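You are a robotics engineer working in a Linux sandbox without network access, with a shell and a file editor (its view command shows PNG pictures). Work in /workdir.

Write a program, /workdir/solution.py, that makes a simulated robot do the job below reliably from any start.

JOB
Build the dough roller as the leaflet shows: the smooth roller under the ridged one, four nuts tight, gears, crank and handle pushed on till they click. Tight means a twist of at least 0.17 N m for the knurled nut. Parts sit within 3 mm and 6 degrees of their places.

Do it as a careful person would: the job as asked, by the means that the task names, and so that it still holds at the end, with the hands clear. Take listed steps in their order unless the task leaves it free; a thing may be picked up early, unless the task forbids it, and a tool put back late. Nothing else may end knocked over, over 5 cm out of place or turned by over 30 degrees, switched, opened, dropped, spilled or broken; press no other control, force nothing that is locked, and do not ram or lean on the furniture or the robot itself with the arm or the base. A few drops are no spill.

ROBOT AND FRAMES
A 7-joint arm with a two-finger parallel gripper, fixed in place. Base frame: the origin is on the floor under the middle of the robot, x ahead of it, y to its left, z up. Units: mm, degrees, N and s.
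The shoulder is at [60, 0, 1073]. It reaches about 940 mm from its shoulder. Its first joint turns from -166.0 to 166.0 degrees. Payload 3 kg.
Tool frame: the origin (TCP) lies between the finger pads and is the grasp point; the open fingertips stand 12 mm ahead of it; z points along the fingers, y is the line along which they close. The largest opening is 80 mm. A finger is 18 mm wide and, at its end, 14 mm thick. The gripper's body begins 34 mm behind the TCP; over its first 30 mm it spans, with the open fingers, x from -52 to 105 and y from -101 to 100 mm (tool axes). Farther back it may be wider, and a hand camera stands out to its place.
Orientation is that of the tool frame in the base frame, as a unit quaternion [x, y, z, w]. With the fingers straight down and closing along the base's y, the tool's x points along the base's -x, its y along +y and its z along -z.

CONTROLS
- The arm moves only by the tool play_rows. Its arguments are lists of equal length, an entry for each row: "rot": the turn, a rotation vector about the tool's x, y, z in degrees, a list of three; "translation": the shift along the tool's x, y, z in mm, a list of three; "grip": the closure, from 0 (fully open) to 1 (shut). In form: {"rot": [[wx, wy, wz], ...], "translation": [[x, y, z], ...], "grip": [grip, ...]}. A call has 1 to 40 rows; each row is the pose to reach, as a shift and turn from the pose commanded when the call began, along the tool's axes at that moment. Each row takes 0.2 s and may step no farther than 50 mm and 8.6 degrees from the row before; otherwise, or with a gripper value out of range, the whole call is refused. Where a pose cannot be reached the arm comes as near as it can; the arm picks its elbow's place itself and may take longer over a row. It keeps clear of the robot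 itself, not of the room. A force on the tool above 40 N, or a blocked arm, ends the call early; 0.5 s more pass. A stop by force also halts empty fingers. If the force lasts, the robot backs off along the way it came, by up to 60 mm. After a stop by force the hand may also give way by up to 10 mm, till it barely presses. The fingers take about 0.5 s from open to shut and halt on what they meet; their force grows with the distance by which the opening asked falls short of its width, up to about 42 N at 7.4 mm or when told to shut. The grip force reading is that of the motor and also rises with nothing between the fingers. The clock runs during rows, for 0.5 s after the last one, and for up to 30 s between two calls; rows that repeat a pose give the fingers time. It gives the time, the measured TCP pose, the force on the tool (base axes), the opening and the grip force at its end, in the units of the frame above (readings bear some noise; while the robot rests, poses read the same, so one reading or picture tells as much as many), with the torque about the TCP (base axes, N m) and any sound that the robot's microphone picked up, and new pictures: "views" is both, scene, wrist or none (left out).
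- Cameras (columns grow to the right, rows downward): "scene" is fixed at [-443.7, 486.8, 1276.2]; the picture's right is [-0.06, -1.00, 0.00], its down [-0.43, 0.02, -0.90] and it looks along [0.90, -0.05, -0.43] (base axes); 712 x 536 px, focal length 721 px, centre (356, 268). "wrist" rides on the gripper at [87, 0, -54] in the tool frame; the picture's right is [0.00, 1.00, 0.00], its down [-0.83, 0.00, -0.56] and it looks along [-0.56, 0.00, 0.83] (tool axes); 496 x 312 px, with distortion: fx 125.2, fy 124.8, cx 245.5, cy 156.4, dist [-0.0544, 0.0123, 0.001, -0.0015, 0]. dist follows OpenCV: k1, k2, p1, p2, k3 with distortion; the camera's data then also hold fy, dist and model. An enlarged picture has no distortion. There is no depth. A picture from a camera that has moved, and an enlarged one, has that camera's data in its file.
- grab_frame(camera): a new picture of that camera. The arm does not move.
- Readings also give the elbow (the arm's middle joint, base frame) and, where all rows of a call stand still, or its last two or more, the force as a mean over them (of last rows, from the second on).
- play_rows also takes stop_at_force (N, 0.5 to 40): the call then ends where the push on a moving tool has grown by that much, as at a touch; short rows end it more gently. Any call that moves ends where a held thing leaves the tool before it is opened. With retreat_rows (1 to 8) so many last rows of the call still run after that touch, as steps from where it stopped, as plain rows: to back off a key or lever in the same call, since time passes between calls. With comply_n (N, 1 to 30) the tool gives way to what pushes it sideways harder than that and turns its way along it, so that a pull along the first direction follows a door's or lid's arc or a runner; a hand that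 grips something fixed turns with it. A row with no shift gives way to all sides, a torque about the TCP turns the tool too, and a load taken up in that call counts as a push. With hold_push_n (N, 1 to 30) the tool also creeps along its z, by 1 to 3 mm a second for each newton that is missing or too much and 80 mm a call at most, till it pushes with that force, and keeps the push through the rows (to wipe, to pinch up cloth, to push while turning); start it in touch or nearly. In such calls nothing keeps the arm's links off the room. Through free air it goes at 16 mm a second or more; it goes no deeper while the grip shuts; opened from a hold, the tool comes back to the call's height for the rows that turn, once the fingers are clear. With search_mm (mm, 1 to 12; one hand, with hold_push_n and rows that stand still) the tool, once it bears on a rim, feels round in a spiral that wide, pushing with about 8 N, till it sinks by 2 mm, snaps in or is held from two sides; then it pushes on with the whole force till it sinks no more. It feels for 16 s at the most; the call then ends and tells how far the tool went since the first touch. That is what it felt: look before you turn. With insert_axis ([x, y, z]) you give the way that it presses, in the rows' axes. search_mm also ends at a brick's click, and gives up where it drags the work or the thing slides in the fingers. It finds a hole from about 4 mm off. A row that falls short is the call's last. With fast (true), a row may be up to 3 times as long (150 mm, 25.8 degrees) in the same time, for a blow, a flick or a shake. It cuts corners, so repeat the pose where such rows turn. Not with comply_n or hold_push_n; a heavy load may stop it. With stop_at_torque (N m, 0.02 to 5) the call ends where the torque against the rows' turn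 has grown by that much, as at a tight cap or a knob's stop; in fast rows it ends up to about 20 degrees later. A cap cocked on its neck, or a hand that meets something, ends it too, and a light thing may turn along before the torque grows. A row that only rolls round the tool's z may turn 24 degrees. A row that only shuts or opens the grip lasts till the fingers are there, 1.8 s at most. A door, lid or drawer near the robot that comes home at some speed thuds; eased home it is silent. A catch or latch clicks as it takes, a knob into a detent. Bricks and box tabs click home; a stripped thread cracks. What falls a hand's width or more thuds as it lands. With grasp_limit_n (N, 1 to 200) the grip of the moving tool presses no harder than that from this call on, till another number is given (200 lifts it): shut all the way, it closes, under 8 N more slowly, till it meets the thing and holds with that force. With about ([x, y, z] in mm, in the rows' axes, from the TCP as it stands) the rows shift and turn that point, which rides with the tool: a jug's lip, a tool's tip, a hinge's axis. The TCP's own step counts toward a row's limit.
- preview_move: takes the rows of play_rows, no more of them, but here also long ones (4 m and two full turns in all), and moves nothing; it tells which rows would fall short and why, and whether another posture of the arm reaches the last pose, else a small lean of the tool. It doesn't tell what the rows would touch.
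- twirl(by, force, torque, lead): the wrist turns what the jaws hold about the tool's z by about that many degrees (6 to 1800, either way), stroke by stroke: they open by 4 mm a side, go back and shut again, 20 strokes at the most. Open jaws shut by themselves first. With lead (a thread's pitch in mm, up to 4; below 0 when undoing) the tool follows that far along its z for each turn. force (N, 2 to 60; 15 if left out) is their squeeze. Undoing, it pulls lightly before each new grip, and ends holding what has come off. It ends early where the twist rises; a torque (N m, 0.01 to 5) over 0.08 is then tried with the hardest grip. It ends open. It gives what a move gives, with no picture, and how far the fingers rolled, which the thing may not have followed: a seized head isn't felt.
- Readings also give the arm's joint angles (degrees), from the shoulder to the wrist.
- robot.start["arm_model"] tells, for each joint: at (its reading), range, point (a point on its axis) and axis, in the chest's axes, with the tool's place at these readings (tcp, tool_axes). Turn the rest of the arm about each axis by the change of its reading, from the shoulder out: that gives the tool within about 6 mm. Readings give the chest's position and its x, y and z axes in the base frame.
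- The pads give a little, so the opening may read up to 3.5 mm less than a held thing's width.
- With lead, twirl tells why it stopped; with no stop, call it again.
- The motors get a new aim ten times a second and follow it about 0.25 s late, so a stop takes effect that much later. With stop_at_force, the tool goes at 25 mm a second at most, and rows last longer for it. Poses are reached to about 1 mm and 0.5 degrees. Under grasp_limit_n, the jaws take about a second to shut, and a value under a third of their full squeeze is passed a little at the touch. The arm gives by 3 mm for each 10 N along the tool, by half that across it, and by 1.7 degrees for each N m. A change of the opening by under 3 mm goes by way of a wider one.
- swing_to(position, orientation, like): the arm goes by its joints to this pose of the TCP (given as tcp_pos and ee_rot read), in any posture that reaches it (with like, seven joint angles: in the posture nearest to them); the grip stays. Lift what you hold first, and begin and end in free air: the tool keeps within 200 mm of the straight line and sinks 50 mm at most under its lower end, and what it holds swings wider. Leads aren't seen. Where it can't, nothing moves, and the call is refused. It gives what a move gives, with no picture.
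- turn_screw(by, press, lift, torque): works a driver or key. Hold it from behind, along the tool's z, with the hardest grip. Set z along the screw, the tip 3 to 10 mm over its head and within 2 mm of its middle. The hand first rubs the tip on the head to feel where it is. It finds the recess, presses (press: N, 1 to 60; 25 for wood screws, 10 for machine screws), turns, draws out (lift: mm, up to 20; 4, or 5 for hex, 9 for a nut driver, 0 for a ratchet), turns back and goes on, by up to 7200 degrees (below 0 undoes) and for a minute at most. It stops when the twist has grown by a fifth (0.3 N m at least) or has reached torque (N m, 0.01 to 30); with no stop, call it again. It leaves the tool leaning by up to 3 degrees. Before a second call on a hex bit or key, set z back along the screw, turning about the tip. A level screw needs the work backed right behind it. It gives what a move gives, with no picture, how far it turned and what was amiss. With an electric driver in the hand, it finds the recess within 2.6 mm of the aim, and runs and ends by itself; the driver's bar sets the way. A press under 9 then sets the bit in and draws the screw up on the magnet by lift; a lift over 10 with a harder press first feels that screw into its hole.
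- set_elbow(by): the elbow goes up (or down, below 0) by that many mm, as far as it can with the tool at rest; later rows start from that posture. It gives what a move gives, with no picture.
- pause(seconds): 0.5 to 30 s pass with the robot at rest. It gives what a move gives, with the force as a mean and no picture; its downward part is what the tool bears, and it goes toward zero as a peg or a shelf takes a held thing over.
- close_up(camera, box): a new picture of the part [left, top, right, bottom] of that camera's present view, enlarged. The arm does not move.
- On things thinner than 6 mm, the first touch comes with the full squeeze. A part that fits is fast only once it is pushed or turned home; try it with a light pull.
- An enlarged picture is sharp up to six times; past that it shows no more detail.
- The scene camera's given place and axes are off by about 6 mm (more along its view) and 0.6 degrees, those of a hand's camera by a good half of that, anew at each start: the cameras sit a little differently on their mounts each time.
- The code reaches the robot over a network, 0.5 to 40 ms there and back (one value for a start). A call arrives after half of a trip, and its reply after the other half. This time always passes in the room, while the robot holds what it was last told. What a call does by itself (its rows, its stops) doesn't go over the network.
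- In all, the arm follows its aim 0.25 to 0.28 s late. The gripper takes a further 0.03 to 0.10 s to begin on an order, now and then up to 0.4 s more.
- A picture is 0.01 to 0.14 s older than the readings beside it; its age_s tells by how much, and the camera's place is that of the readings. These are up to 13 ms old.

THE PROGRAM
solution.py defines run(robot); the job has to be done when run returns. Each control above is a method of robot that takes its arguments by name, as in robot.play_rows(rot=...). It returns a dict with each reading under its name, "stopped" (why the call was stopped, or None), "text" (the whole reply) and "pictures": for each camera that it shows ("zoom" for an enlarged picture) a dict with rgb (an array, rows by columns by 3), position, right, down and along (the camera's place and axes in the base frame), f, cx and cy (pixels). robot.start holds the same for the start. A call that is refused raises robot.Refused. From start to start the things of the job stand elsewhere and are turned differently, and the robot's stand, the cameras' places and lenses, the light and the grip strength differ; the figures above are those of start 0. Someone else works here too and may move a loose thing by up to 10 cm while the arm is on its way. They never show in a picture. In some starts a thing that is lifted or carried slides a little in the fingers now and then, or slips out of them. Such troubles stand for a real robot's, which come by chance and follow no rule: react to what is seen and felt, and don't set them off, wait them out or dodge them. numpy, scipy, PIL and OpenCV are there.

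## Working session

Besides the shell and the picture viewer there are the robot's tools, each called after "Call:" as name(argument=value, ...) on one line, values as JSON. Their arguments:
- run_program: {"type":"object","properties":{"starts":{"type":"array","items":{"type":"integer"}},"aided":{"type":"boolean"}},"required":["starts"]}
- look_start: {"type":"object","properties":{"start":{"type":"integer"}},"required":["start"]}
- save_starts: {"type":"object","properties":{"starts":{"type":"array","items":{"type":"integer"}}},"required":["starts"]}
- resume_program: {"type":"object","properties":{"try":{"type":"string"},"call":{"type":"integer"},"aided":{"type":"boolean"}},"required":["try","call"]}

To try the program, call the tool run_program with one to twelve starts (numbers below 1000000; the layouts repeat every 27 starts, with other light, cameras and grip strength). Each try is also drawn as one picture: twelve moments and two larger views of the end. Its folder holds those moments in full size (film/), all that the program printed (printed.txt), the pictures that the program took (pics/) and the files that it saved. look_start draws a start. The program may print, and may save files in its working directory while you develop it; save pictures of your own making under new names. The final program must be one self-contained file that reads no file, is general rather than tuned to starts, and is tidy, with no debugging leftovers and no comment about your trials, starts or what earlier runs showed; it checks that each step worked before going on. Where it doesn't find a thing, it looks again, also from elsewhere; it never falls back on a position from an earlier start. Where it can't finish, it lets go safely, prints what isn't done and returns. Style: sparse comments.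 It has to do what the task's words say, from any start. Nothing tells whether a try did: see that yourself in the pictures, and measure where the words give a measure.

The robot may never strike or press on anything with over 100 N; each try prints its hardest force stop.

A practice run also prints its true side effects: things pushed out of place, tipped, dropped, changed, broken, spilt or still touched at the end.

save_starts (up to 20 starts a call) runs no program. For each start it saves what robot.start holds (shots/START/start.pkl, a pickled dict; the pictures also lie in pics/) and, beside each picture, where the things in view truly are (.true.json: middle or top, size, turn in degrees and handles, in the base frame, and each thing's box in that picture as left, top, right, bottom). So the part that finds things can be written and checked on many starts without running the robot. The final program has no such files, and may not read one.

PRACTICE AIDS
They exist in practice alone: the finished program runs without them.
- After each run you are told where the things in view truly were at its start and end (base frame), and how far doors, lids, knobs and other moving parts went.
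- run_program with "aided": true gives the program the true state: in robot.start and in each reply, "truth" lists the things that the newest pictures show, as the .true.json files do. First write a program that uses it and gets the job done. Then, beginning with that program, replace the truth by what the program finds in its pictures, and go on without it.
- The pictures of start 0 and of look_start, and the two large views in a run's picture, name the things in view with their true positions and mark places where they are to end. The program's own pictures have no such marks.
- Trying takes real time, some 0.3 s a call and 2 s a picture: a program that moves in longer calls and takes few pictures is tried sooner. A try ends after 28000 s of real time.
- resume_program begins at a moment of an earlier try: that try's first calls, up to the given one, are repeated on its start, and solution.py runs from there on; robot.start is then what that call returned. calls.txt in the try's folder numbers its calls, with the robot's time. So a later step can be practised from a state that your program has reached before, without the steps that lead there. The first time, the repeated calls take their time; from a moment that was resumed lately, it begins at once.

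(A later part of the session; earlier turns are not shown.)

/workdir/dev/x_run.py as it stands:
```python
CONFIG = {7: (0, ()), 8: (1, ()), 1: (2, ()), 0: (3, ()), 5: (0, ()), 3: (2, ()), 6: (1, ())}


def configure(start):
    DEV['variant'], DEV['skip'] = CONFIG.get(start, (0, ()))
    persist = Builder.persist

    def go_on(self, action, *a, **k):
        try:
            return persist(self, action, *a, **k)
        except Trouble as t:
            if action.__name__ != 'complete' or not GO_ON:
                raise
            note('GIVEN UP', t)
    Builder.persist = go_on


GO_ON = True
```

```bash
cd /workdir/dev; cat src/d_view.py; cat mock.py; cat vv.py; cat N L; cat ed.py
```

```text
# ---------------------------------------------------------------- pictures


class View:
    """A picture with its camera; mount corrects the camera's given place."""

    def __init__(self, picture, mount=None, blockers=(), cast=None, to_frame=np.eye(4)):
        self.rgb = np.asarray(picture['rgb'])[..., :3]
        self.height, self.width = self.rgb.shape[:2]
        axes = np.column_stack([picture[k] for k in ('right', 'down', 'along')])
        self.given = to_frame @ pose(picture['position'], Rotation.from_matrix(axes).as_matrix())
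        self.focal = np.array([picture['f'], picture.get('fy', picture['f'])], float)
        self.centre = np.array([picture['cx'], picture['cy']], float) - 0.5
        self.dist = np.asarray(picture.get('dist', np.zeros(5)), float)
        self.blockers, self.cast = list(blockers), cast
        self.correct(np.eye(4) if mount is None else mount)
        self._smooth = None

    def correct(self, mount):
        self.T = self.given @ mount
        self.eye = self.T[:3, 3]
        self.to_camera = inv(self.T)

    @property
    def smooth(self):
        """Brightness and two colour differences."""
        if self._smooth is None:
            mix = np.array([[1 / 3, 1 / 3, 1 / 3], [-1.3, 0, 1.3], [-0.7, 1.4, -0.7]])
            self._smooth = cv2.GaussianBlur(cv2.transform(np.sqrt(self.rgb.astype(np.float32) + 8) * 16, mix), (0, 0), 0.8)
        return self._smooth

    def pixels(self, q):
        """Pixels of points in the camera's frame."""
        xy = q[..., :2] / np.maximum(q[..., 2:], 1.0)
        if self.dist.any():
            k1, k2, p1, p2, k3 = self.dist
            xy = np.clip(xy, -4, 4)
            x, y = xy[..., 0], xy[..., 1]
            r2 = x * x + y * y
            gain = 1 + r2 * (k1 + r2 * (k2 + r2 * k3))
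            xy = np.stack([x * gain + 2 * p1 * x * y + p2 * (r2 + 2 * x * x),
                           y * gain + p1 * (r2 + 2 * y * y) + 2 * p2 * x * y], -1)
        return xy * self.focal + self.centre

    def project(self, points):
        return self.pixels(apply(self.to_camera, points))

    def inside(self, uv, margin=3):
        return ((uv > margin) & (uv < np.array([self.width, self.height]) - 1 - margin)).all(-1)

    def rays(self, uv):
        K = np.array([[self.focal[0], 0, self.centre[0]], [0, self.focal[1], self.centre[1]], [0, 0, 1]])
        xy = cv2.undistortPointsIter(np.asarray(uv, float).reshape(-1, 1, 2), K, self.dist, None, None,
                                     (cv2.TERM_CRITERIA_COUNT, 25, 0)).reshape(-1, 2)
        return unit(np.column_stack([xy, np.ones(len(xy))]) @ self.T[:3, :3].T)

    def blocked(self, points, count=None):
        hidden = np.zeros(len(points), bool)
        for shape, T, grow in self.blockers[:count]:
            back = inv(T)
            hidden |= shape.hides(apply(back, self.eye), apply(back, points), grow)
        return hidden

    def sample(self, image, uv):
        uv = uv.astype(np.float32)
        flat = uv.reshape(len(uv), -1, 2)
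        out = cv2.remap(image, flat[..., 0], flat[..., 1], cv2.INTER_LINEAR, borderMode=cv2.BORDER_REPLICATE)
        return out.reshape(uv.shape[:-1] + image.shape[2:])

    def find_edges(self, uv, normals, reach):
        """Offset along each normal to the likeliest edge, and that edge's contrast."""
        steps = np.arange(-2 * int(reach + 3), 2 * int(reach + 3) + 1) * 0.5
        along = normals[:, ::-1] * [1, -1]
        grid = (uv[:, None, None] + steps[None, :, None, None] * normals[:, None, None]
                + np.array([-1.2, 0, 1.2])[None, None, :, None] * along[:, None, None])
        profile = self.sample(self.smooth, grid).mean(2)
        slope = np.linalg.norm(profile[:, 2:] - profile[:, :-2], axis=2)
        left, mid, right = slope[:, :-2], slope[:, 1:-1], slope[:, 2:]
        at = steps[2:-2]
        merit = np.where((mid >= left) & (mid > right), np.sqrt(mid), 0) * np.exp(-(at / reach) ** 2)
        i, best = np.arange(len(uv)), merit.argmax(1)
        l, m, r = left[i, best], mid[i, best], right[i, best]
        fine = np.clip(0.25 * (r - l) / np.maximum(2 * m - l - r, 1e-3), -0.25, 0.25)
        return at[best] + fine, np.where(merit[i, best] > 0, m, 0)


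def seen_edges(view, shape, M, world=None):
    """The shape's edge points that the view shows; M takes the shape to the camera."""
    points, ways, weights = shape.outline(inv(M)[:3, 3])
    q = apply(M, points)
    uv = view.pixels(q)
    along = view.pixels(apply(M, points + 0.1 * ways)) - uv
    keep = view.inside(uv) & (q[:, 2] > 10) & (np.linalg.norm(along, axis=1) > 0.025 * view.focal[0] / np.abs(q[:, 2]))
    if view.blockers and keep.any():
        keep &= ~view.blocked(apply(view.T, q))
    return points[keep], uv[keep], unit(along[keep])[:, ::-1] * [1, -1], weights[keep]


class Fit:
    """Parameters x, the share of edges found, their spread in pixels, and how well x is fixed."""

    def __init__(self, x, share, spread, count, sigma):
        self.x, self.share, self.spread, self.count, self.sigma = x, share, spread, count, sigma


def fit_edges(terms, loose, reaches=(4, 3, 2, 1.2, 0.8, 0.6), x0=None):
    """Fits parameters to edges. A term is (view, shape, f), where f(x) takes the shape to the camera."""
    loose = np.asarray(loose, float)
    x = np.zeros(len(loose)) if x0 is None else np.array(x0, float)
    result = Fit(x, 0.0, 9.0, 0, loose)
    for reach in reaches:
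        J, e, w, prior, scale = [], [], [], [], []
        for view, shape, place in terms:
            M = place(x)
            points, uv, normals, weights = seen_edges(view, shape, M)
            if len(points) < 3:
                continue
            pixels = max(1.5, reach * view.focal[0] / np.median(apply(M, points)[:, 2]))
            offset, contrast = view.find_edges(uv, normals, min(pixels, 30))
            J.append(np.column_stack([((view.pixels(apply(place(x + d), points)) - uv) * normals).sum(1) / 0.01
                                      for d in 0.01 * np.eye(len(x))]))
            e.append(offset)
            w.append(weights * np.clip((contrast - 0.8) / 4, 0, 1))
            prior.append(weights)
            scale.append(np.full(len(uv), pixels))
        if not J:
            return result
        J = np.vstack(J)
        e, w, prior, scale = (np.concatenate(a) for a in (e, w, prior, scale))
        dx = np.zeros(len(x))
        for width in (1.0, 0.6, 0.35, 0.35):
            robust = w / (1 + ((e - J @ dx) / np.maximum(width * scale, 0.7)) ** 2) ** 2
            H = (J.T * robust) @ J / 4 + np.diag(loose ** -2.0)
            dx = np.linalg.solve(H, J.T @ (robust * e) / 4 - x / loose ** 2)
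        x = x + dx
        left = np.abs(e - J @ dx)
        near = np.clip(2.0 - left, 0, 1)
        result = Fit(x, float((w * near).sum() / prior.sum()),
                     float(np.sqrt((w * near * left ** 2).sum() / max((w * near).sum(), 1e-9))),
                     int(len(e)), np.sqrt(np.diag(np.linalg.inv(H))))
    return result


def best_fit(terms, loose, tries=0, good=0.88, **options):
    """Fits from further starting points while too few of the edges are found."""
    loose, dice = np.asarray(loose, float), np.random.default_rng(0)
    best = fit_edges(terms, loose, **options)
    for k in range(tries):
        if best.share > good:
            break
        kick = dice.normal(size=len(loose)) * loose
        x0 = best.x + kick * (dice.random(len(loose)) < 0.4) if k % 2 else kick * 0.8
        fit = fit_edges(terms, loose, x0=x0, **options)
        best = max(best, fit, key=lambda f: f.share - 0.004 * ((f.x / loose) ** 2).sum())
    return best


def fit_pose(views, shape, T, loose=(8, 8, 8, 8, 8, 8), frame=None, **options):
    """Refines the pose T; loose gives the freedom along and about the axes of frame."""
    frame = pose(T[:3, 3]) if frame is None else frame
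    within = inv(frame) @ T
    result = best_fit([(v, shape, lambda x, v=v: v.to_camera @ frame @ twist(x) @ within) for v in views], loose, **options)
    result.T = frame @ twist(result.x) @ within
    return result
import sys,pickle,time,glob,traceback
from lib import *
import lib
G_=vars(lib)
run_name=sys.argv[1]; verbose=len(sys.argv)>2
s=int(run_name.split('start')[-1])
start=pickle.load(open(f'/workdir/shots/{s}/start.pkl','rb'))
things=pickle.load(open(f'/tmp/things_{run_name}.pkl','rb'))
d=pickle.load(open(f'/workdir/runs/{run_name}/survey.pkl','rb')); frame=d.get('kit',d.get('frame'))
_state={'calls':0,'time':0.0}
def _fmt(a):
    if isinstance(a,(float,np.floating)): return '%.2f'%a
    if isinstance(a,(tuple,list)): return '('+' '.join(map(_fmt,a))+')'
    return str(a)
def note(*a):
    if verbose or a[0] in('hemmed','TROUBLE','swing','elbow','COLLIDE','SLOW') or (a[0]=='plan' and not a[2]): print('[%d %.0f]'%(_state['calls'],_state['time']),*map(_fmt,a))
def desc(c):
    t=c.tool
    return 'c%.1f tilt%.0f lean(%+.1f %+.1f) spin%.0f z%.0f op%.0f sh%.0f |'%(c.cost,angle(t[:3,2],-Z),t[0,2],t[1,2],spin_of(t),t[2,3],c.opening,c.short)
G_.update(_state=_state,note=note,desc=desc,show=lambda *a:None,tail=lambda a:'',DEV={'variant':0,'skip':()},dev_steps=lambda s:s)
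class Refused(Exception): pass
class Robot:
    Refused=Refused
    def __init__(s):
        s.start=start; s.T=pose(start['tcp_pos'],Rotation.from_quat(start['ee_rot']).as_matrix()); s.w=80; s.next=0; s.b=None; s.cpu=time.process_time(); s.target=None; s.q=np.array(start['joint angles'])
    def reply(s,stopped=None,text=''):
        _state['calls']+=1
        dt=time.process_time()-s.cpu
        if dt>8: note('SLOW',dt)
        _state['time']+=min(dt,30)
        a=s.b.arm; q,room,_=a.kinematics.solve(a.to_frame@s.T); s.q=q[0]
        if room[0]<0: note('COLLIDE','out of reach',room[0],(a.to_frame@s.T)[:3,3])
        s.cpu=time.process_time()
        return {'tcp_pos':s.T[:3,3].tolist(),'ee_rot':Rotation.from_matrix(s.T[:3,:3]).as_quat().tolist(),'grip_width':s.w,'wrist_force':[0,0,0],'moment':[0,0,0],'joint angles':s.q.tolist(),'stopped':stopped,'text':text,"joints allow a turn about the tool's z of":[121-s.q[6],-100]}
    def play_rows(s,rot,translation,grip,**o):
        t0=time.process_time()
        assert 1<=len(rot)<=40
        P=[s.T@pose(t,turn(r)) for r,t in zip(rot,translation)]
        for A,B in zip([s.T]+P,P):
            D=inv(A)@B; rv=rotvec(D)
            if norm(D[:3,3])>50 or (norm(rv)>8.6 and not(norm(rv[:2])<1e-3 and norm(rv)<24)): raise Refused('row %s %s'%(D[:3,3],rv))
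        b=s.b; a=b.arm
        w=max(80*(1-grip[-1]),s.next if grip[-1]==1 else 0)
        if b.world.things:
            K=np.array([a.to_frame@T for T in P]); pts=b.world.points(b.held,s.target)
            r=hand_room(pts,K,w,w).min()
            if r<0.3 and 'stop_at_force' not in o and s.stop is None and traceback.extract_stack()[-4].name!='set_down': note('COLLIDE','hand',r,K[-1][:3,3],[f.name for f in traceback.extract_stack()[-7:-1]])
            if b.held and not any(f.name in('advance','screw_on','click_on','pick','set_down') for f in traceback.extract_stack()):
                r=load_room(pts,K@inv(b.G),b.held.shape).min()
                if r<2: note('COLLIDE','load',b.held.kind.name,r,K[-1][:3,3],[f.name for f in traceback.extract_stack()[-7:-1]])
        s.w=w; _state['time']+=0.5+0.2*len(P)
        s.T=P[-1]; stopped=None; text=''
        if b.held and 'stop_at_force' in o and s.stop is not None:
            goal,way=s.stop; left=((a.to_frame@s.T)[:3,3]-goal[:3,3])@way
            if left<0: s.T=inv(a.to_frame)@shifted(a.to_frame@s.T,-left*way); stopped='force'; text='heard: snap' if o['stop_at_force']>7 else ''
        s.cpu+=time.process_time()-t0
        return s.reply(stopped,text)
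    stop=None
    def twirl(s,**k):
        a=s.b.arm; T=a.to_frame@s.T; T[2,3]=max(T[2,3]-5,s.stop[0][2,3]); s.T=inv(a.to_frame)@T; _state['time']+=40
        return s.reply(text='the twist rose')
    def pause(s,**k): return s.reply()
    def close_up(s,**k):
        _state['calls']+=1; return {'pictures':{'zoom':start['pictures']['wrist']}}
    def grab_frame(s,**k): return {'pictures':{'wrist':start['pictures']['wrist']}}
R=Robot()
def calibrate(arm): arm.rebase(frame)
def update(world,views,spots,heights=(0,-10),thorough=False):
    if not world.things:
        for n,T in things:
            k=[k for k in KINDS if k.name==n][0]
            world.things.append(Thing(k,T)); world.note_cradle(world.things[-1])
def best_fit(terms,loose,*a,**k):
    for v,sh,f in terms: f(np.zeros(len(loose)))
    return Fit(np.zeros(len(loose)),0.9,0.3,100,np.zeros(len(loose)))
G_.update(calibrate=calibrate,update=update,best_fit=best_fit,colour_score=lambda *a:[1.0],right_way_round=lambda v,k,T,t=0:T)
def wrap_method(cls,name,before,after=None):
    f=getattr(cls,name)
    def g(self,*a,**k):
        before(self,*a)
        try: return f(self,*a,**k)
        finally:
            if after: after()
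    setattr(cls,name,g)
def b1(self,thing,choice): R.next=choice.width-0.7; R.target=thing
wrap_method(Handler,'pick',b1)
def b2(self,seat,goal,*a): R.stop=(goal,seat.way)
def a2(): R.stop=None
wrap_method(Builder,'screw_on',b2,a2); wrap_method(Builder,'click_on',b2,a2)
wrap_method(Builder,'__init__',lambda self,r:setattr(R,'b',self))
t=time.time(); lib.run(R); print(run_name,'calls',_state['calls'],'time %.0f'%_state['time'],'real %.0f'%(time.time()-t),'built',len(R.b.world.built()))
import sys
from lib import *
SH={'BASE':BASE,'EASEL':EASEL,**{k.name:k.shape for k in KINDS},**{k.name+'/c':k.cradle for k in KINDS}}
def vload(run,n):
    d=pickle.load(open(f'/workdir/runs/{run}/v{n:04d}.pkl','rb')); d['view']=unplain(d['view'])
    d['view'].blockers+=[(SH[a],P,g) for a,P,g in d['blockers']]
    return d['view'],d['T']
if __name__=='__main__':
    ims=[];labs=[];run=None;raw=False
    for a in sys.argv[3:]:
        if 'start' in a: run=a; continue
        raw=a.endswith('r'); n=int(a.rstrip('r'))
        ims.append(cv2.resize(np.ascontiguousarray(vload(run,n)[0].rgb),None,fx=2,fy=2,interpolation=cv2.INTER_CUBIC) if raw else cv2.imread(f'/workdir/runs/{run}/v{n:04d}.jpg')[...,::-1]); labs.append(run[-2:]+':'+a)
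    sheet(ims,int(sys.argv[1]),float(sys.argv[2]),labels=labs)
#!/bin/bash
grep -E "STEP knurled|TROUBLE|GIVEN|nut at|nut searched|nut turned|nut pulled|twirl|nut seen|placed knurled" /workdir/runs/$1/log.txt | sed -E 's/  +/ /g; s/\[ /[/g; s/ \]/]/g; s/stopped in row [0-9]+: the force on the tool changed.*/TOUCH/; s/stopped in row [0-9]+: the force on the tool passed.*/FORCE40/; s/stopped in row 3: it sank.*/SANK/; s/fingers rolled/roll/; s/the twist at the wrist rose to the torque asked for/TORQUE/; s/the tool went since the first touch/went/' | cut -c1-${W:-170}
#!/bin/bash
# usage: L run [from-pattern]
cat /workdir/runs/$1*/log.txt | sed -E 's/  +/ /g; s/\[ /[/g; s/ \]/]/g; s/stopped in row [0-9]+: the force on the tool changed.*/TOUCH/; s/stopped in row [0-9]+: the force on the tool passed.*/FORCE40/' | cut -c1-${W:-190}
def sub(f,a,b):
    f='/workdir/dev/'+f; s=open(f).read(); assert s.count(a)==1,(f,a,s.count(a)); open(f,'w').write(s.replace(a,b))
def cut(f,a,b,new):
    f='/workdir/dev/'+f; s=open(f).read(); i=s.index(a); j=s.index(b,i) if b else len(s); open(f,'w').write(s[:i]+new+s[j:])
```

```bash
cd /workdir/dev; ./N 015_start1 | cut -c1-330 | head -70
```

```text
[265 453 836] STEP knurled nut
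[281 483 877] nut at 2 [-0.05 0.8 5.39] [0.78 0.78 -0.2] [-1.17 -0.59 9.18] TOUCH
[282 487 900] nut turned 120 [0.44 1.28 4.09] [0.97 0.37 5.3] (-0.04 0.09 0.02) 
[283 490 912] nut pulled [0.44 1.43 4.09] [0.92 0.92 -0.2] TOUCH
[285 516 990] twirl [0.02 1.85 3.49] [-0.22 0.19 0.07] 34.70 118.60 roll: 360.0 | strokes: 3
[286 516 991] nut seen 0.88 [-75.07 -28.09 151.15] [-0.3 -0.61 -9.41]
[287 584 1160] twirl [0.52 1.2 0.59] [0.13 0.06 0.11] 34.70 118.70 roll: 1080.0 | strokes: 7
[288 584 1162] nut seen 0.87 [-74.98 -28.07 148.06] [-0.72 0.06 -9.6]
[289 646 1340] twirl [0.31 1.41 -0.91] [0.17 0.09 0.16] 34.20 118.60 roll: 900.0 | strokes: 6
[290 646 1342] nut seen 0.92 [-74.94 -28.02 146.47] [-0.46 -0.09 -9.69]
[291 671 1410] twirl [0.59 1.55 -0.51] [0.07 -0. -0.16] 35.70 80.60 roll: 144.0 | strokes: 3 | stopped: TORQUE
[292 671 1411] nut seen 0.88 [-75. -27.93 146.69] [-0.81 -0.15 -9.87]
[296 674 1416] placed knurled nut 0.88 73 0.81 [-0.89 -0.66 -0.65] [-0.22 0.44 0.] [-75.89 -27.66 147.35]
[296 674 1416] STEP knurled nut
[311 699 1454] nut at 3 [0.06 0.63 4.96] [1.7 -0.14 0.2] [-1.24 -0.43 8.59] TOUCH
[312 702 1466] nut searched [0.06 0.77 4.76] [0.67 -0.68 4.27] went: [0.1, 0.1, -0.1] | SANK
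[313 705 1479] nut turned 88 [-0.36 2.32 4.45] [0.53 3.38 4.34] (-0.05 0.12 0.01) 
[314 708 1488] nut pulled [-0.36 2.32 4.45] [0.94 6.22 -2.17] 
[316 735 1553] twirl [0.85 1.68 3.26] [0.27 0.2 0.03] 34.80 110.70 roll: 360.0 | strokes: 3
[317 735 1554] nut seen 0.88 [-74.85 25.98 151.26] [-0.35 0.01 -8.27]
[318 803 1711] twirl [0.92 1.74 0.16] [-0.11 0.01 0.09] 34.80 118.90 roll: 1090.0 | strokes: 7
[319 803 1712] nut seen 0.89 [-74.93 25.78 147.94] [-0.51 -0.25 -8.49]
[320 863 1863] twirl [0.92 1.73 -1.14] [0.33 0.11 -0.] 35.40 118.70 roll: 900.0 | strokes: 6
[321 863 1864] nut seen 0.89 [-74.84 25.83 146.34] [-0.42 -0.2 -8.79]
[322 889 1925] twirl [0.99 1.8 -1.04] [0.04 -0.07 0.1] 35.90 79.80 roll: 144.0 | strokes: 3 | stopped: TORQUE
[323 889 1926] nut seen 0.94 [-75.08 25.92 146.73] [-0.72 -0.17 -8.5]
[327 892 1930] placed knurled nut 0.91 69 0.81 [-0.88 -0.76 -0.96] [-0.38 0.62 0.] [-75.88 26.24 147.04]
[327 892 1930] STEP knurled nut
[342 916 1957] nut at 0 [0.06 -0.14 11.5] [-0.56 0.14 -0.6] [-1.9 0.24 8.95] TOUCH
[343 943 2003] twirl [-0.44 1.21 11.59] [-0.13 0.13 -0.16] 37.00 -42.30 roll: 360.0 | strokes: 4
[344 943 2004] nut seen 0.29 [75.05 -27.63 165.41] [-0.51 0.46 -3.08]
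[345 1004 2119] twirl [-0.86 1.2 8.99] [0.09 0.09 0.08] 36.70 119.70 roll: 1070.0 | strokes: 7
[346 1004 2121] nut seen 0.31 [75.21 -27.6 159.04] [0.07 0.49 -6.84]
[347 1087 2289] twirl [2.61 1.68 7.49] [-0.11 0.24 -0.06] 34.20 65.70 roll: 1032.0 | strokes: 9 | stopped: TORQUE
[348 1087 2291] nut seen 0.48 [75.3 -27.74 159.22] [-3.3 -0.12 -5.16]
[349 1116 2346] twirl [-0.65 -0.58 6.4] [0.08 -0.2 0.29] 34.20 -12.60 roll: 114.0 | strokes: 3 | stopped: TORQUE
[350 1116 2347] nut seen 0.95 [75.11 -27.55 147.4] [-0.24 2.33 -15.89]
[351 1189 2508] twirl [-0.29 0.9 6.19] [-0.37 0.13 -0.07] 34.50 74.20 roll: 988.0 | strokes: 8 | stopped: TORQUE
[352 1189 2510] nut seen 0.53 [75.34 -27.87 161.13] [-0.37 0.52 -1.96]
[356 1192 2517] placed knurled nut 0.89 77 0.81 [-0.77 -1.09 -0.42] [-0.05 0.41 0.] [74.23 -28.09 147.58]
[356 1192 2517] STEP knurled nut
[398 1295 2696] TROUBLE the knurled nut did not go into its place
[411 1318 2737] TROUBLE the knurled nut did not go into its place
[423 1336 2771] TROUBLE the knurled nut did not go into its place
[437 1356 2807] nut at 1 [-0.63 -0.17 12.61] [-0.29 -0.99 0.4] [-0.85 -0.4 9.02] TOUCH
[438 1359 2823] nut searched [0.79 0.64 5.51] [0.5 -0.49 3.05] went: [1.8, -0.4, -7.2] | SANK
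[439 1386 2895] twirl [1.01 1. 5.2] [-0.01 -0.09 0.16] 34.80 27.90 roll: 360.0 | strokes: 4
[440 1386 2896] nut seen 0.90 [74.66 25.43 152.55] [-0.6 -0.06 -9.21]
[441 1453 3075] twirl [1.22 1.61 0.9] [0.01 0.04 0.19] 34.80 105.90 roll: 1160.0 | strokes: 7
[442 1453 3077] nut seen 0.93 [74.91 25.74 148.62] [-0.57 -0.36 -8.84]
[443 1518 3262] twirl [1.3 1.67 -1.6] [-0.18 0.16 -0.23] 34.70 8.90 roll: 789.0 | strokes: 7 | stopped: TORQUE
[444 1518 3264] nut seen 0.90 [74.97 25.32 147.45] [-0.59 -0.84 -7.5]
[448 1521 3269] placed knurled nut 0.95 62 0.88 [0.22 -0.89 -0.88] [-0.82 0.42 -0.] [75.22 26.11 147.12]
```

```bash
cd /workdir/dev; sed -i 's/^GO_ON = True/GO_ON = False/' x_run.py; for r in 015_start7 015_start8 015_start1 015_start0 015_start14 015_start9 014_start3 014_start5 014_start6; do echo == $r; W=200 ./L $r | awk '/STEP smooth/{f=1} /STEP middle/{f=0} f' | grep -E "fit|before| at \[|released|placed|hold|TROUBLE|base now" | tail -9; done
```

```text
== 015_start7
[144 271 591] hold smooth roller 0.91 [-0.09 0.26 -0.62 -0.03 0.05 0.08] [0.11 0.18 0.37 1. 0.34 0.15]
[144 271 591] fit c6.3 tilt1 lean(+0.0 +0.0) spin-180 z73 op45 sh38 |
[148 277 601] hold smooth roller 0.86 [-0.79 -0.25 0.27 0.02 0.13 -0.11] [0.11 0.19 0.4 1. 0.37 0.17]
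[149 277 603] base now 0.80 298 [0.66 -1.27 -0.09 -0.01] [0.05 0.12 0.18 0.09]
[151 280 607] before [-0.51 0.19 42.64] 0.28 None
[152 282 609] at [1.4 0.11 37.04] 0.35 [0.06 -0.13 -4.06] 
[153 283 611] released 45.20 [-0.12 -0.11 -0.72] 
[155 285 613] base now 0.61 612 [0.64 0.09 -0.25 0.14] [0.05 0.1 0.2 0.08]
[156 285 615] placed smooth roller 0.75 197 0.91 [-1.06 0.68 -0.38] [0. 1.57 -0.2] [-1.06 0.68 70.62]
== 015_start8
[132 247 480] hold smooth roller 0.97 [0.31 0.52 -0.31 -0.05 0.11 0.01] [0.15 0.17 0.41 1. 0.42 0.14]
[132 247 481] fit c6.3 tilt0 lean(-0.0 +0.0) spin-180 z74 op45 sh38 |
[135 252 490] hold smooth roller 0.94 [-0.19 0.01 -0.04 -0. -0.29 0.05] [0.16 0.19 0.47 1. 0.47 0.15]
[136 252 491] base now 0.71 320 [0.4 -0.2 -0.58 0.11] [0.05 0.12 0.19 0.13]
[138 256 495] before [-0.82 0.45 42.81] 0.13 None
[139 257 497] at [0.57 0.44 38.6] 0.52 [0.01 0.18 -4.26] 
[140 258 499] released 45.30 [0.12 0.08 -0.68] 
[142 260 502] base now 0.74 612 [0.52 -0. -0.33 0.09] [0.06 0.09 0.26 0.1]
[143 260 503] placed smooth roller 0.90 222 0.91 [0.99 -0.03 -0.] [-0. 0.16 0.12] [0.99 -0.03 71.]
== 015_start1
[422 774 1286] base now 0.53 335 [1.05 0.61 0.57 -0.07] [0.1 0.17 0.25 0.18]
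[427 784 1301] fit c6.6 tilt0 lean(-0.0 -0.0) spin-180 z73 op45 sh38 |
[430 790 1311] hold smooth roller 0.93 [-0.01 -0.04 -0.24 0. -0.24 -0.01] [0.17 0.22 0.68 1. 0.68 0.18]
[431 790 1312] base now 0.57 339 [0.95 0.99 0.54 -0.26] [0.11 0.19 0.24 0.16]
[433 794 1316] before [0.11 -0.45 43.] 0.25 None
[434 795 1318] at [0.05 -0.26 38.3] 0.48 [-0.24 -0.25 -4.27] 
[435 796 1320] released 45.40 [0.13 0.01 -0.47] 
[437 798 1323] base now 0.44 629 [0.3 0.22 -0.14 0.31] [0.11 0.15 0.29 0.14]
[445 811 1335] placed smooth roller 0.92 196 0.91 [1.52 0.45 1.] [0. -0.39 -0.07] [0.92 -1.11 72.]
== 015_start0
[143 287 631] hold smooth roller 0.97 [0.35 -0.38 -0.63 0.05 0.1 0.03] [0.27 0.19 0.53 1. 0.52 0.14]
[143 287 631] fit c6.3 tilt0 lean(+0.0 -0.0) spin180 z74 op45 sh36 |
[146 292 641] hold smooth roller 0.96 [-0.36 0.02 -0.01 -0. 0.14 0.08] [0.26 0.21 0.61 1. 0.59 0.15]
[147 292 642] base now 0.76 348 [0.48 0.45 -0.15 0.06] [0.06 0.14 0.14 0.13]
[149 296 647] before [-0.69 0.62 43.14] 0.27 None
[150 297 648] at [0.3 -0.23 36.74] 0.28 [-0.01 0.29 -4.33] 
[151 298 650] released 45.40 [-0.08 0.23 -0.42] 
[153 300 653] base now 0.88 603 [0.81 0.15 -0.02 0.16] [0.08 0.09 0.24 0.09]
[154 300 654] placed smooth roller 0.92 222 0.91 [1.16 -0.03 0.51] [-0. -0.06 0.21] [1.16 -0.03 71.51]
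== 015_start14
[422 774 1286] base now 0.53 335 [1.05 0.61 0.57 -0.07] [0.1 0.17 0.25 0.18]
[427 784 1301] fit c6.6 tilt0 lean(-0.0 -0.0) spin-180 z73 op45 sh38 |
[430 790 1311] hold smooth roller 0.93 [-0.01 -0.04 -0.24 0. -0.24 -0.01] [0.17 0.22 0.68 1. 0.68 0.18]
[431 790 1312] base now 0.57 339 [0.95 0.99 0.54 -0.26] [0.11 0.19 0.24 0.16]
[433 794 1316] before [0.11 -0.45 43.] 0.25 None
[434 795 1318] at [0.05 -0.26 38.3] 0.48 [-0.24 -0.25 -4.27] 
[435 796 1320] released 45.40 [0.13 0.01 -0.47] 
[437 798 1323] base now 0.44 629 [0.3 0.22 -0.14 0.31] [0.11 0.15 0.29 0.14]
[445 811 1335] placed smooth roller 0.92 196 0.91 [1.52 0.45 1.] [0. -0.39 -0.07] [0.92 -1.11 72.]
== 015_start9
[148 291 589] hold smooth roller 0.95 [0.18 0.36 -0.32 -0.04 -0.09 0.02] [0.23 0.19 0.49 1. 0.47 0.14]
[148 291 590] fit c6.2 tilt0 lean(+0.0 +0.0) spin180 z74 op45 sh36 |
[151 296 600] hold smooth roller 0.92 [-0.31 -0.22 -0.42 0.02 0.01 0.14] [0.23 0.21 0.55 1. 0.54 0.16]
[152 296 601] base now 0.64 323 [0.09 -0.68 0.1 0.3] [0.07 0.13 0.25 0.13]
[154 300 605] before [0.06 -0.09 42.5] 0.20 None
[155 301 607] at [0.25 -0.03 36.6] 0.20 [0.07 -0.02 -4.08] 
[156 302 608] released 45.50 [-0.04 0.13 -0.39] 
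[158 304 611] base now 0.81 614 [0.36 -0.16 0.19 0.04] [0.08 0.1 0.29 0.11]
[159 304 612] placed smooth roller 0.90 226 0.91 [0.43 -0.25 0.28] [-0. 0.32 0.08] [0.43 -0.25 71.28]
== 014_start3
== 014_start5
[115 237 530] hold smooth roller 0.96 [-0.19 -0.48 -0.34 -0. 0.31 0.02] [0.17 0.19 0.49 1. 0.49 0.15]
[115 237 530] fit c4.0 tilt0 lean(-0.0 +0.0) spin-180 z71 op45 sh24 |
[118 242 537] hold smooth roller 0.96 [-0.03 0.12 -0.17 -0. -0.1 0.11] [0.17 0.21 0.57 1. 0.55 0.17]
[119 242 538] base now 0.84 222 [0.5 0.27 -0.36 0.22] [0.06 0.11 0.23 0.12]
[120 244 540] before 50 [1.1 0.99 49.28] 0.36 None
[121 246 542] before 43 [1.1 0.69 43.28] 0.36 None
[122 248 544] at [0.62 1.27 22.78] 0.32 [-0.06 0.01 -4.11] 
[123 249 547] released 45.60 [-0.11 0.22 -0.78] 
[125 251 550] placed smooth roller 0.96 [0.35 -0.16 0.36 -0. 0.21 -0.34] [0.35 -0.16 71.36] [0.01 1. -0.]
== 014_start6
[143 277 540] hold smooth roller 0.94 [-0.08 -0.06 -0.62 -0. 0.02 0.01] [0.23 0.18 0.47 1. 0.47 0.13]
[143 277 540] fit c6.4 tilt0 lean(+0.0 +0.0) spin180 z73 op45 sh38 |
[146 283 550] hold smooth roller 0.95 [-0.3 0.18 -0.23 -0. 0.14 0.05] [0.24 0.18 0.49 1. 0.48 0.14]
[147 283 551] base now 0.67 273 [0.21 0.05 -0.48 -0.18] [0.05 0.13 0.23 0.17]
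[148 285 553] before 50 [0.74 -0.73 50.19] 0.32 None
[149 286 555] before 43 [0.09 0.02 42.19] 0.32 None
[150 287 557] at [0.37 0.43 38.69] 0.57 [-0.07 -0.01 -3.97] 
[151 289 561] released 45.40 [0.06 -0.08 -0.44] 
[153 291 566] placed smooth roller 0.65 [-0.37 -0.77 -0.33 0. -0.48 0.28] [-0.37 -0.77 70.67] [-0. 1. -0.]
```

```bash
cd /workdir/dev; W=200 ./L 015_start7 | grep -E -B3 -A1 "slipped" | cut -c1-170 | head -50; grep -c slipped /workdir/runs/01[0-5]_*/log.txt | grep -v ":0"
```

```text
[165 303 638] hold middle block 0.97 [0.45 0.25 -1.02 0.01 -0.19 -0.] [0.2 0.08 0.16 0.24 0.22 0.25]
[165 303 638] fit c1.3 tilt30 lean(+0.5 +0.0) spin180 z104 op80 sh0 |
[166 308 645] go [-84.37 0.26 205.79] height 226.44 off (187.17 35.40) [40. 18. 32. 110. -20. 68. -21.] stopped in row 16: the held thing left the tool; the commanded pos
[167 309 646] TROUBLE the middle block slipped out
[169 312 649] elbow (1.62 0.24) [37.1 10.3 30.4 115.9 -6.3 55.3 4.3] [66.32 9.17 -0.02 115.9 -0.09 54.86 -0.35]
--
[407 803 1887] at [0.15 -0.07 5.67] 1.79 [-1.17 -1.02 6.6] the tool went since the first touch: [-0.4, -0.3, 0.1] | stopped in row 3: it sank and bears again, or is held 
[408 804 1890] remedy 4 [0.15 0.35 5.67] [0.71 -1.69 1.6]
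[410 815 1907] go [-377.36 -153.02 65.69] height 205.69 off (141.31 0.17) [52. 26. 36. 103. -15. 87. -175.] stopped in row 22: the held thing left the tool; the commanded
[411 817 1908] TROUBLE the middle block slipped out
[412 823 1912] go [-377.99 -107.8 260.] height 206.99 off (0.80 0.23) [60. 6. 21. 120. -3. 54. -1.] None
--
[559 1156 2729] hold ridged roller 0.93 [1.44 -0.52 -1.62 -0. -0.09 -0.06] [0.15 0.13 0.26 1. 0.34 0.13]
[559 1156 2729] fit c0.1 tilt0 lean(-0.0 -0.0) spin-0 z111 op45 sh0 |
[560 1158 2732] go [1.1 -0.3 139.15] height 207.05 off (281.95 0.67) [40. 0. -29. 136. 0. 43. 55.] stopped in row 7: the held thing left the tool; the commanded pose is n
[561 1159 2734] TROUBLE the ridged roller slipped out
[562 1162 2736] go [224.25 -112.54 260.] height 205.95 off (1.43 0.27) [39. 2. -26. 126. 1. 52. 2.] None
--
[747 1921 4515] hold knurled nut 0.99 [-1.22 0.03 -0.33 -0.14 0.95 0.] [0.54 0.13 0.36 0.7 0.65 1.]
[747 1921 4515] fit c1.9 tilt1 lean(-0.0 -0.0) spin-135 z156 op29 sh0 |
[748 1925 4521] go [75.74 -27.09 187.7] height 218.87 off (117.38 4.43) [18. 6. 26. 128. -3. 48. -131.] stopped in row 16: the held thing left the tool; the commanded pos
[749 1926 4522] TROUBLE the knurled nut slipped out
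[750 1931 4525] go [-39.37 -25.44 260.] height 220.00 off (0.64 0.25) [22. 3. 21. 124. -2. 53. 1.] None
--
[895 2651 6198] remedy 2 [24.91 -3.49 0.54] [2.54 -0. -0.9]
[896 2655 6220] at [24.7 -4.41 1.24] 2.35 [5.85 -0.73 -2.08] 
[898 2663 6233] go [240.4 -114.24 238.69] height 154.67 off (2.67 0.36) [14. 2. -3. 132. 10. 39. -42.] stopped in row 24: the held thing left the tool; the commanded pose
[899 2665 6233] TROUBLE the gear slipped out
[900 2667 6234] go [242.23 -80.14 260.] height 236.76 off (0.76 0.26) [17. 8. -4. 118. 0. 54. 1.] None
/workdir/runs/014_start6/log.txt:2
/workdir/runs/014_start7/log.txt:5
/workdir/runs/015_start7/log.txt:5
/workdir/runs/015_start9/log.txt:1
```

```bash
cd /workdir/dev; ls /workdir/runs/014_start6/v015[2-4]* ; python vv.py 2 0.8 014_start6 153 015_start7 156 015_start8 143 015_start9 159; W=200 ./L 014_start6 | awk '/STEP middle/{f=1} /STEP cap/{f=0} f' | grep -E " at \[|placed|TROUBLE|remedy" | head -20
```

```text
/workdir/runs/014_start6/v0153.jpg
/workdir/runs/014_start6/v0153.pkl
[162 313 591] TROUBLE the fingers did not get hold of the middle block
[169 328 612] TROUBLE the middle block slipped out
[186 355 657] at [0.15 0.41 63.38] 0.20 [0.1 -0.09 -1.03] 
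[187 358 664] at [-0.27 0.87 9.88] 0.08 [-0.07 -0.03 -1.5] 
[190 362 670] placed middle block 0.97 [0.23 -0.38 1.89 -0.71 1.5 0.11] [-74.77 -0.38 93.89] [-0. 1. -0.01]
[205 398 739] at [0.64 0.5 64.16] 0.37 [-0.88 -0.03 -1.26] 
[206 401 752] at [0.5 1.1 10.16] 0.37 [0.13 -0.28 -0.98] 
[209 405 760] placed middle block 0.61 [0.4 -1.56 -1.78 -0.11 -0.54 0.41] [75.4 -1.56 90.22] [-0.01 1. -0.]
[225 446 830] at [1.32 0.03 -1.28] 0.70 [0.29 0.53 -1.57] 
[228 450 835] placed ridged roller 0.81 [0.73 1.45 -0.04 -0. -0.15 1.42] [0.73 1.45 112.96] [-0.02 1. -0.]
```

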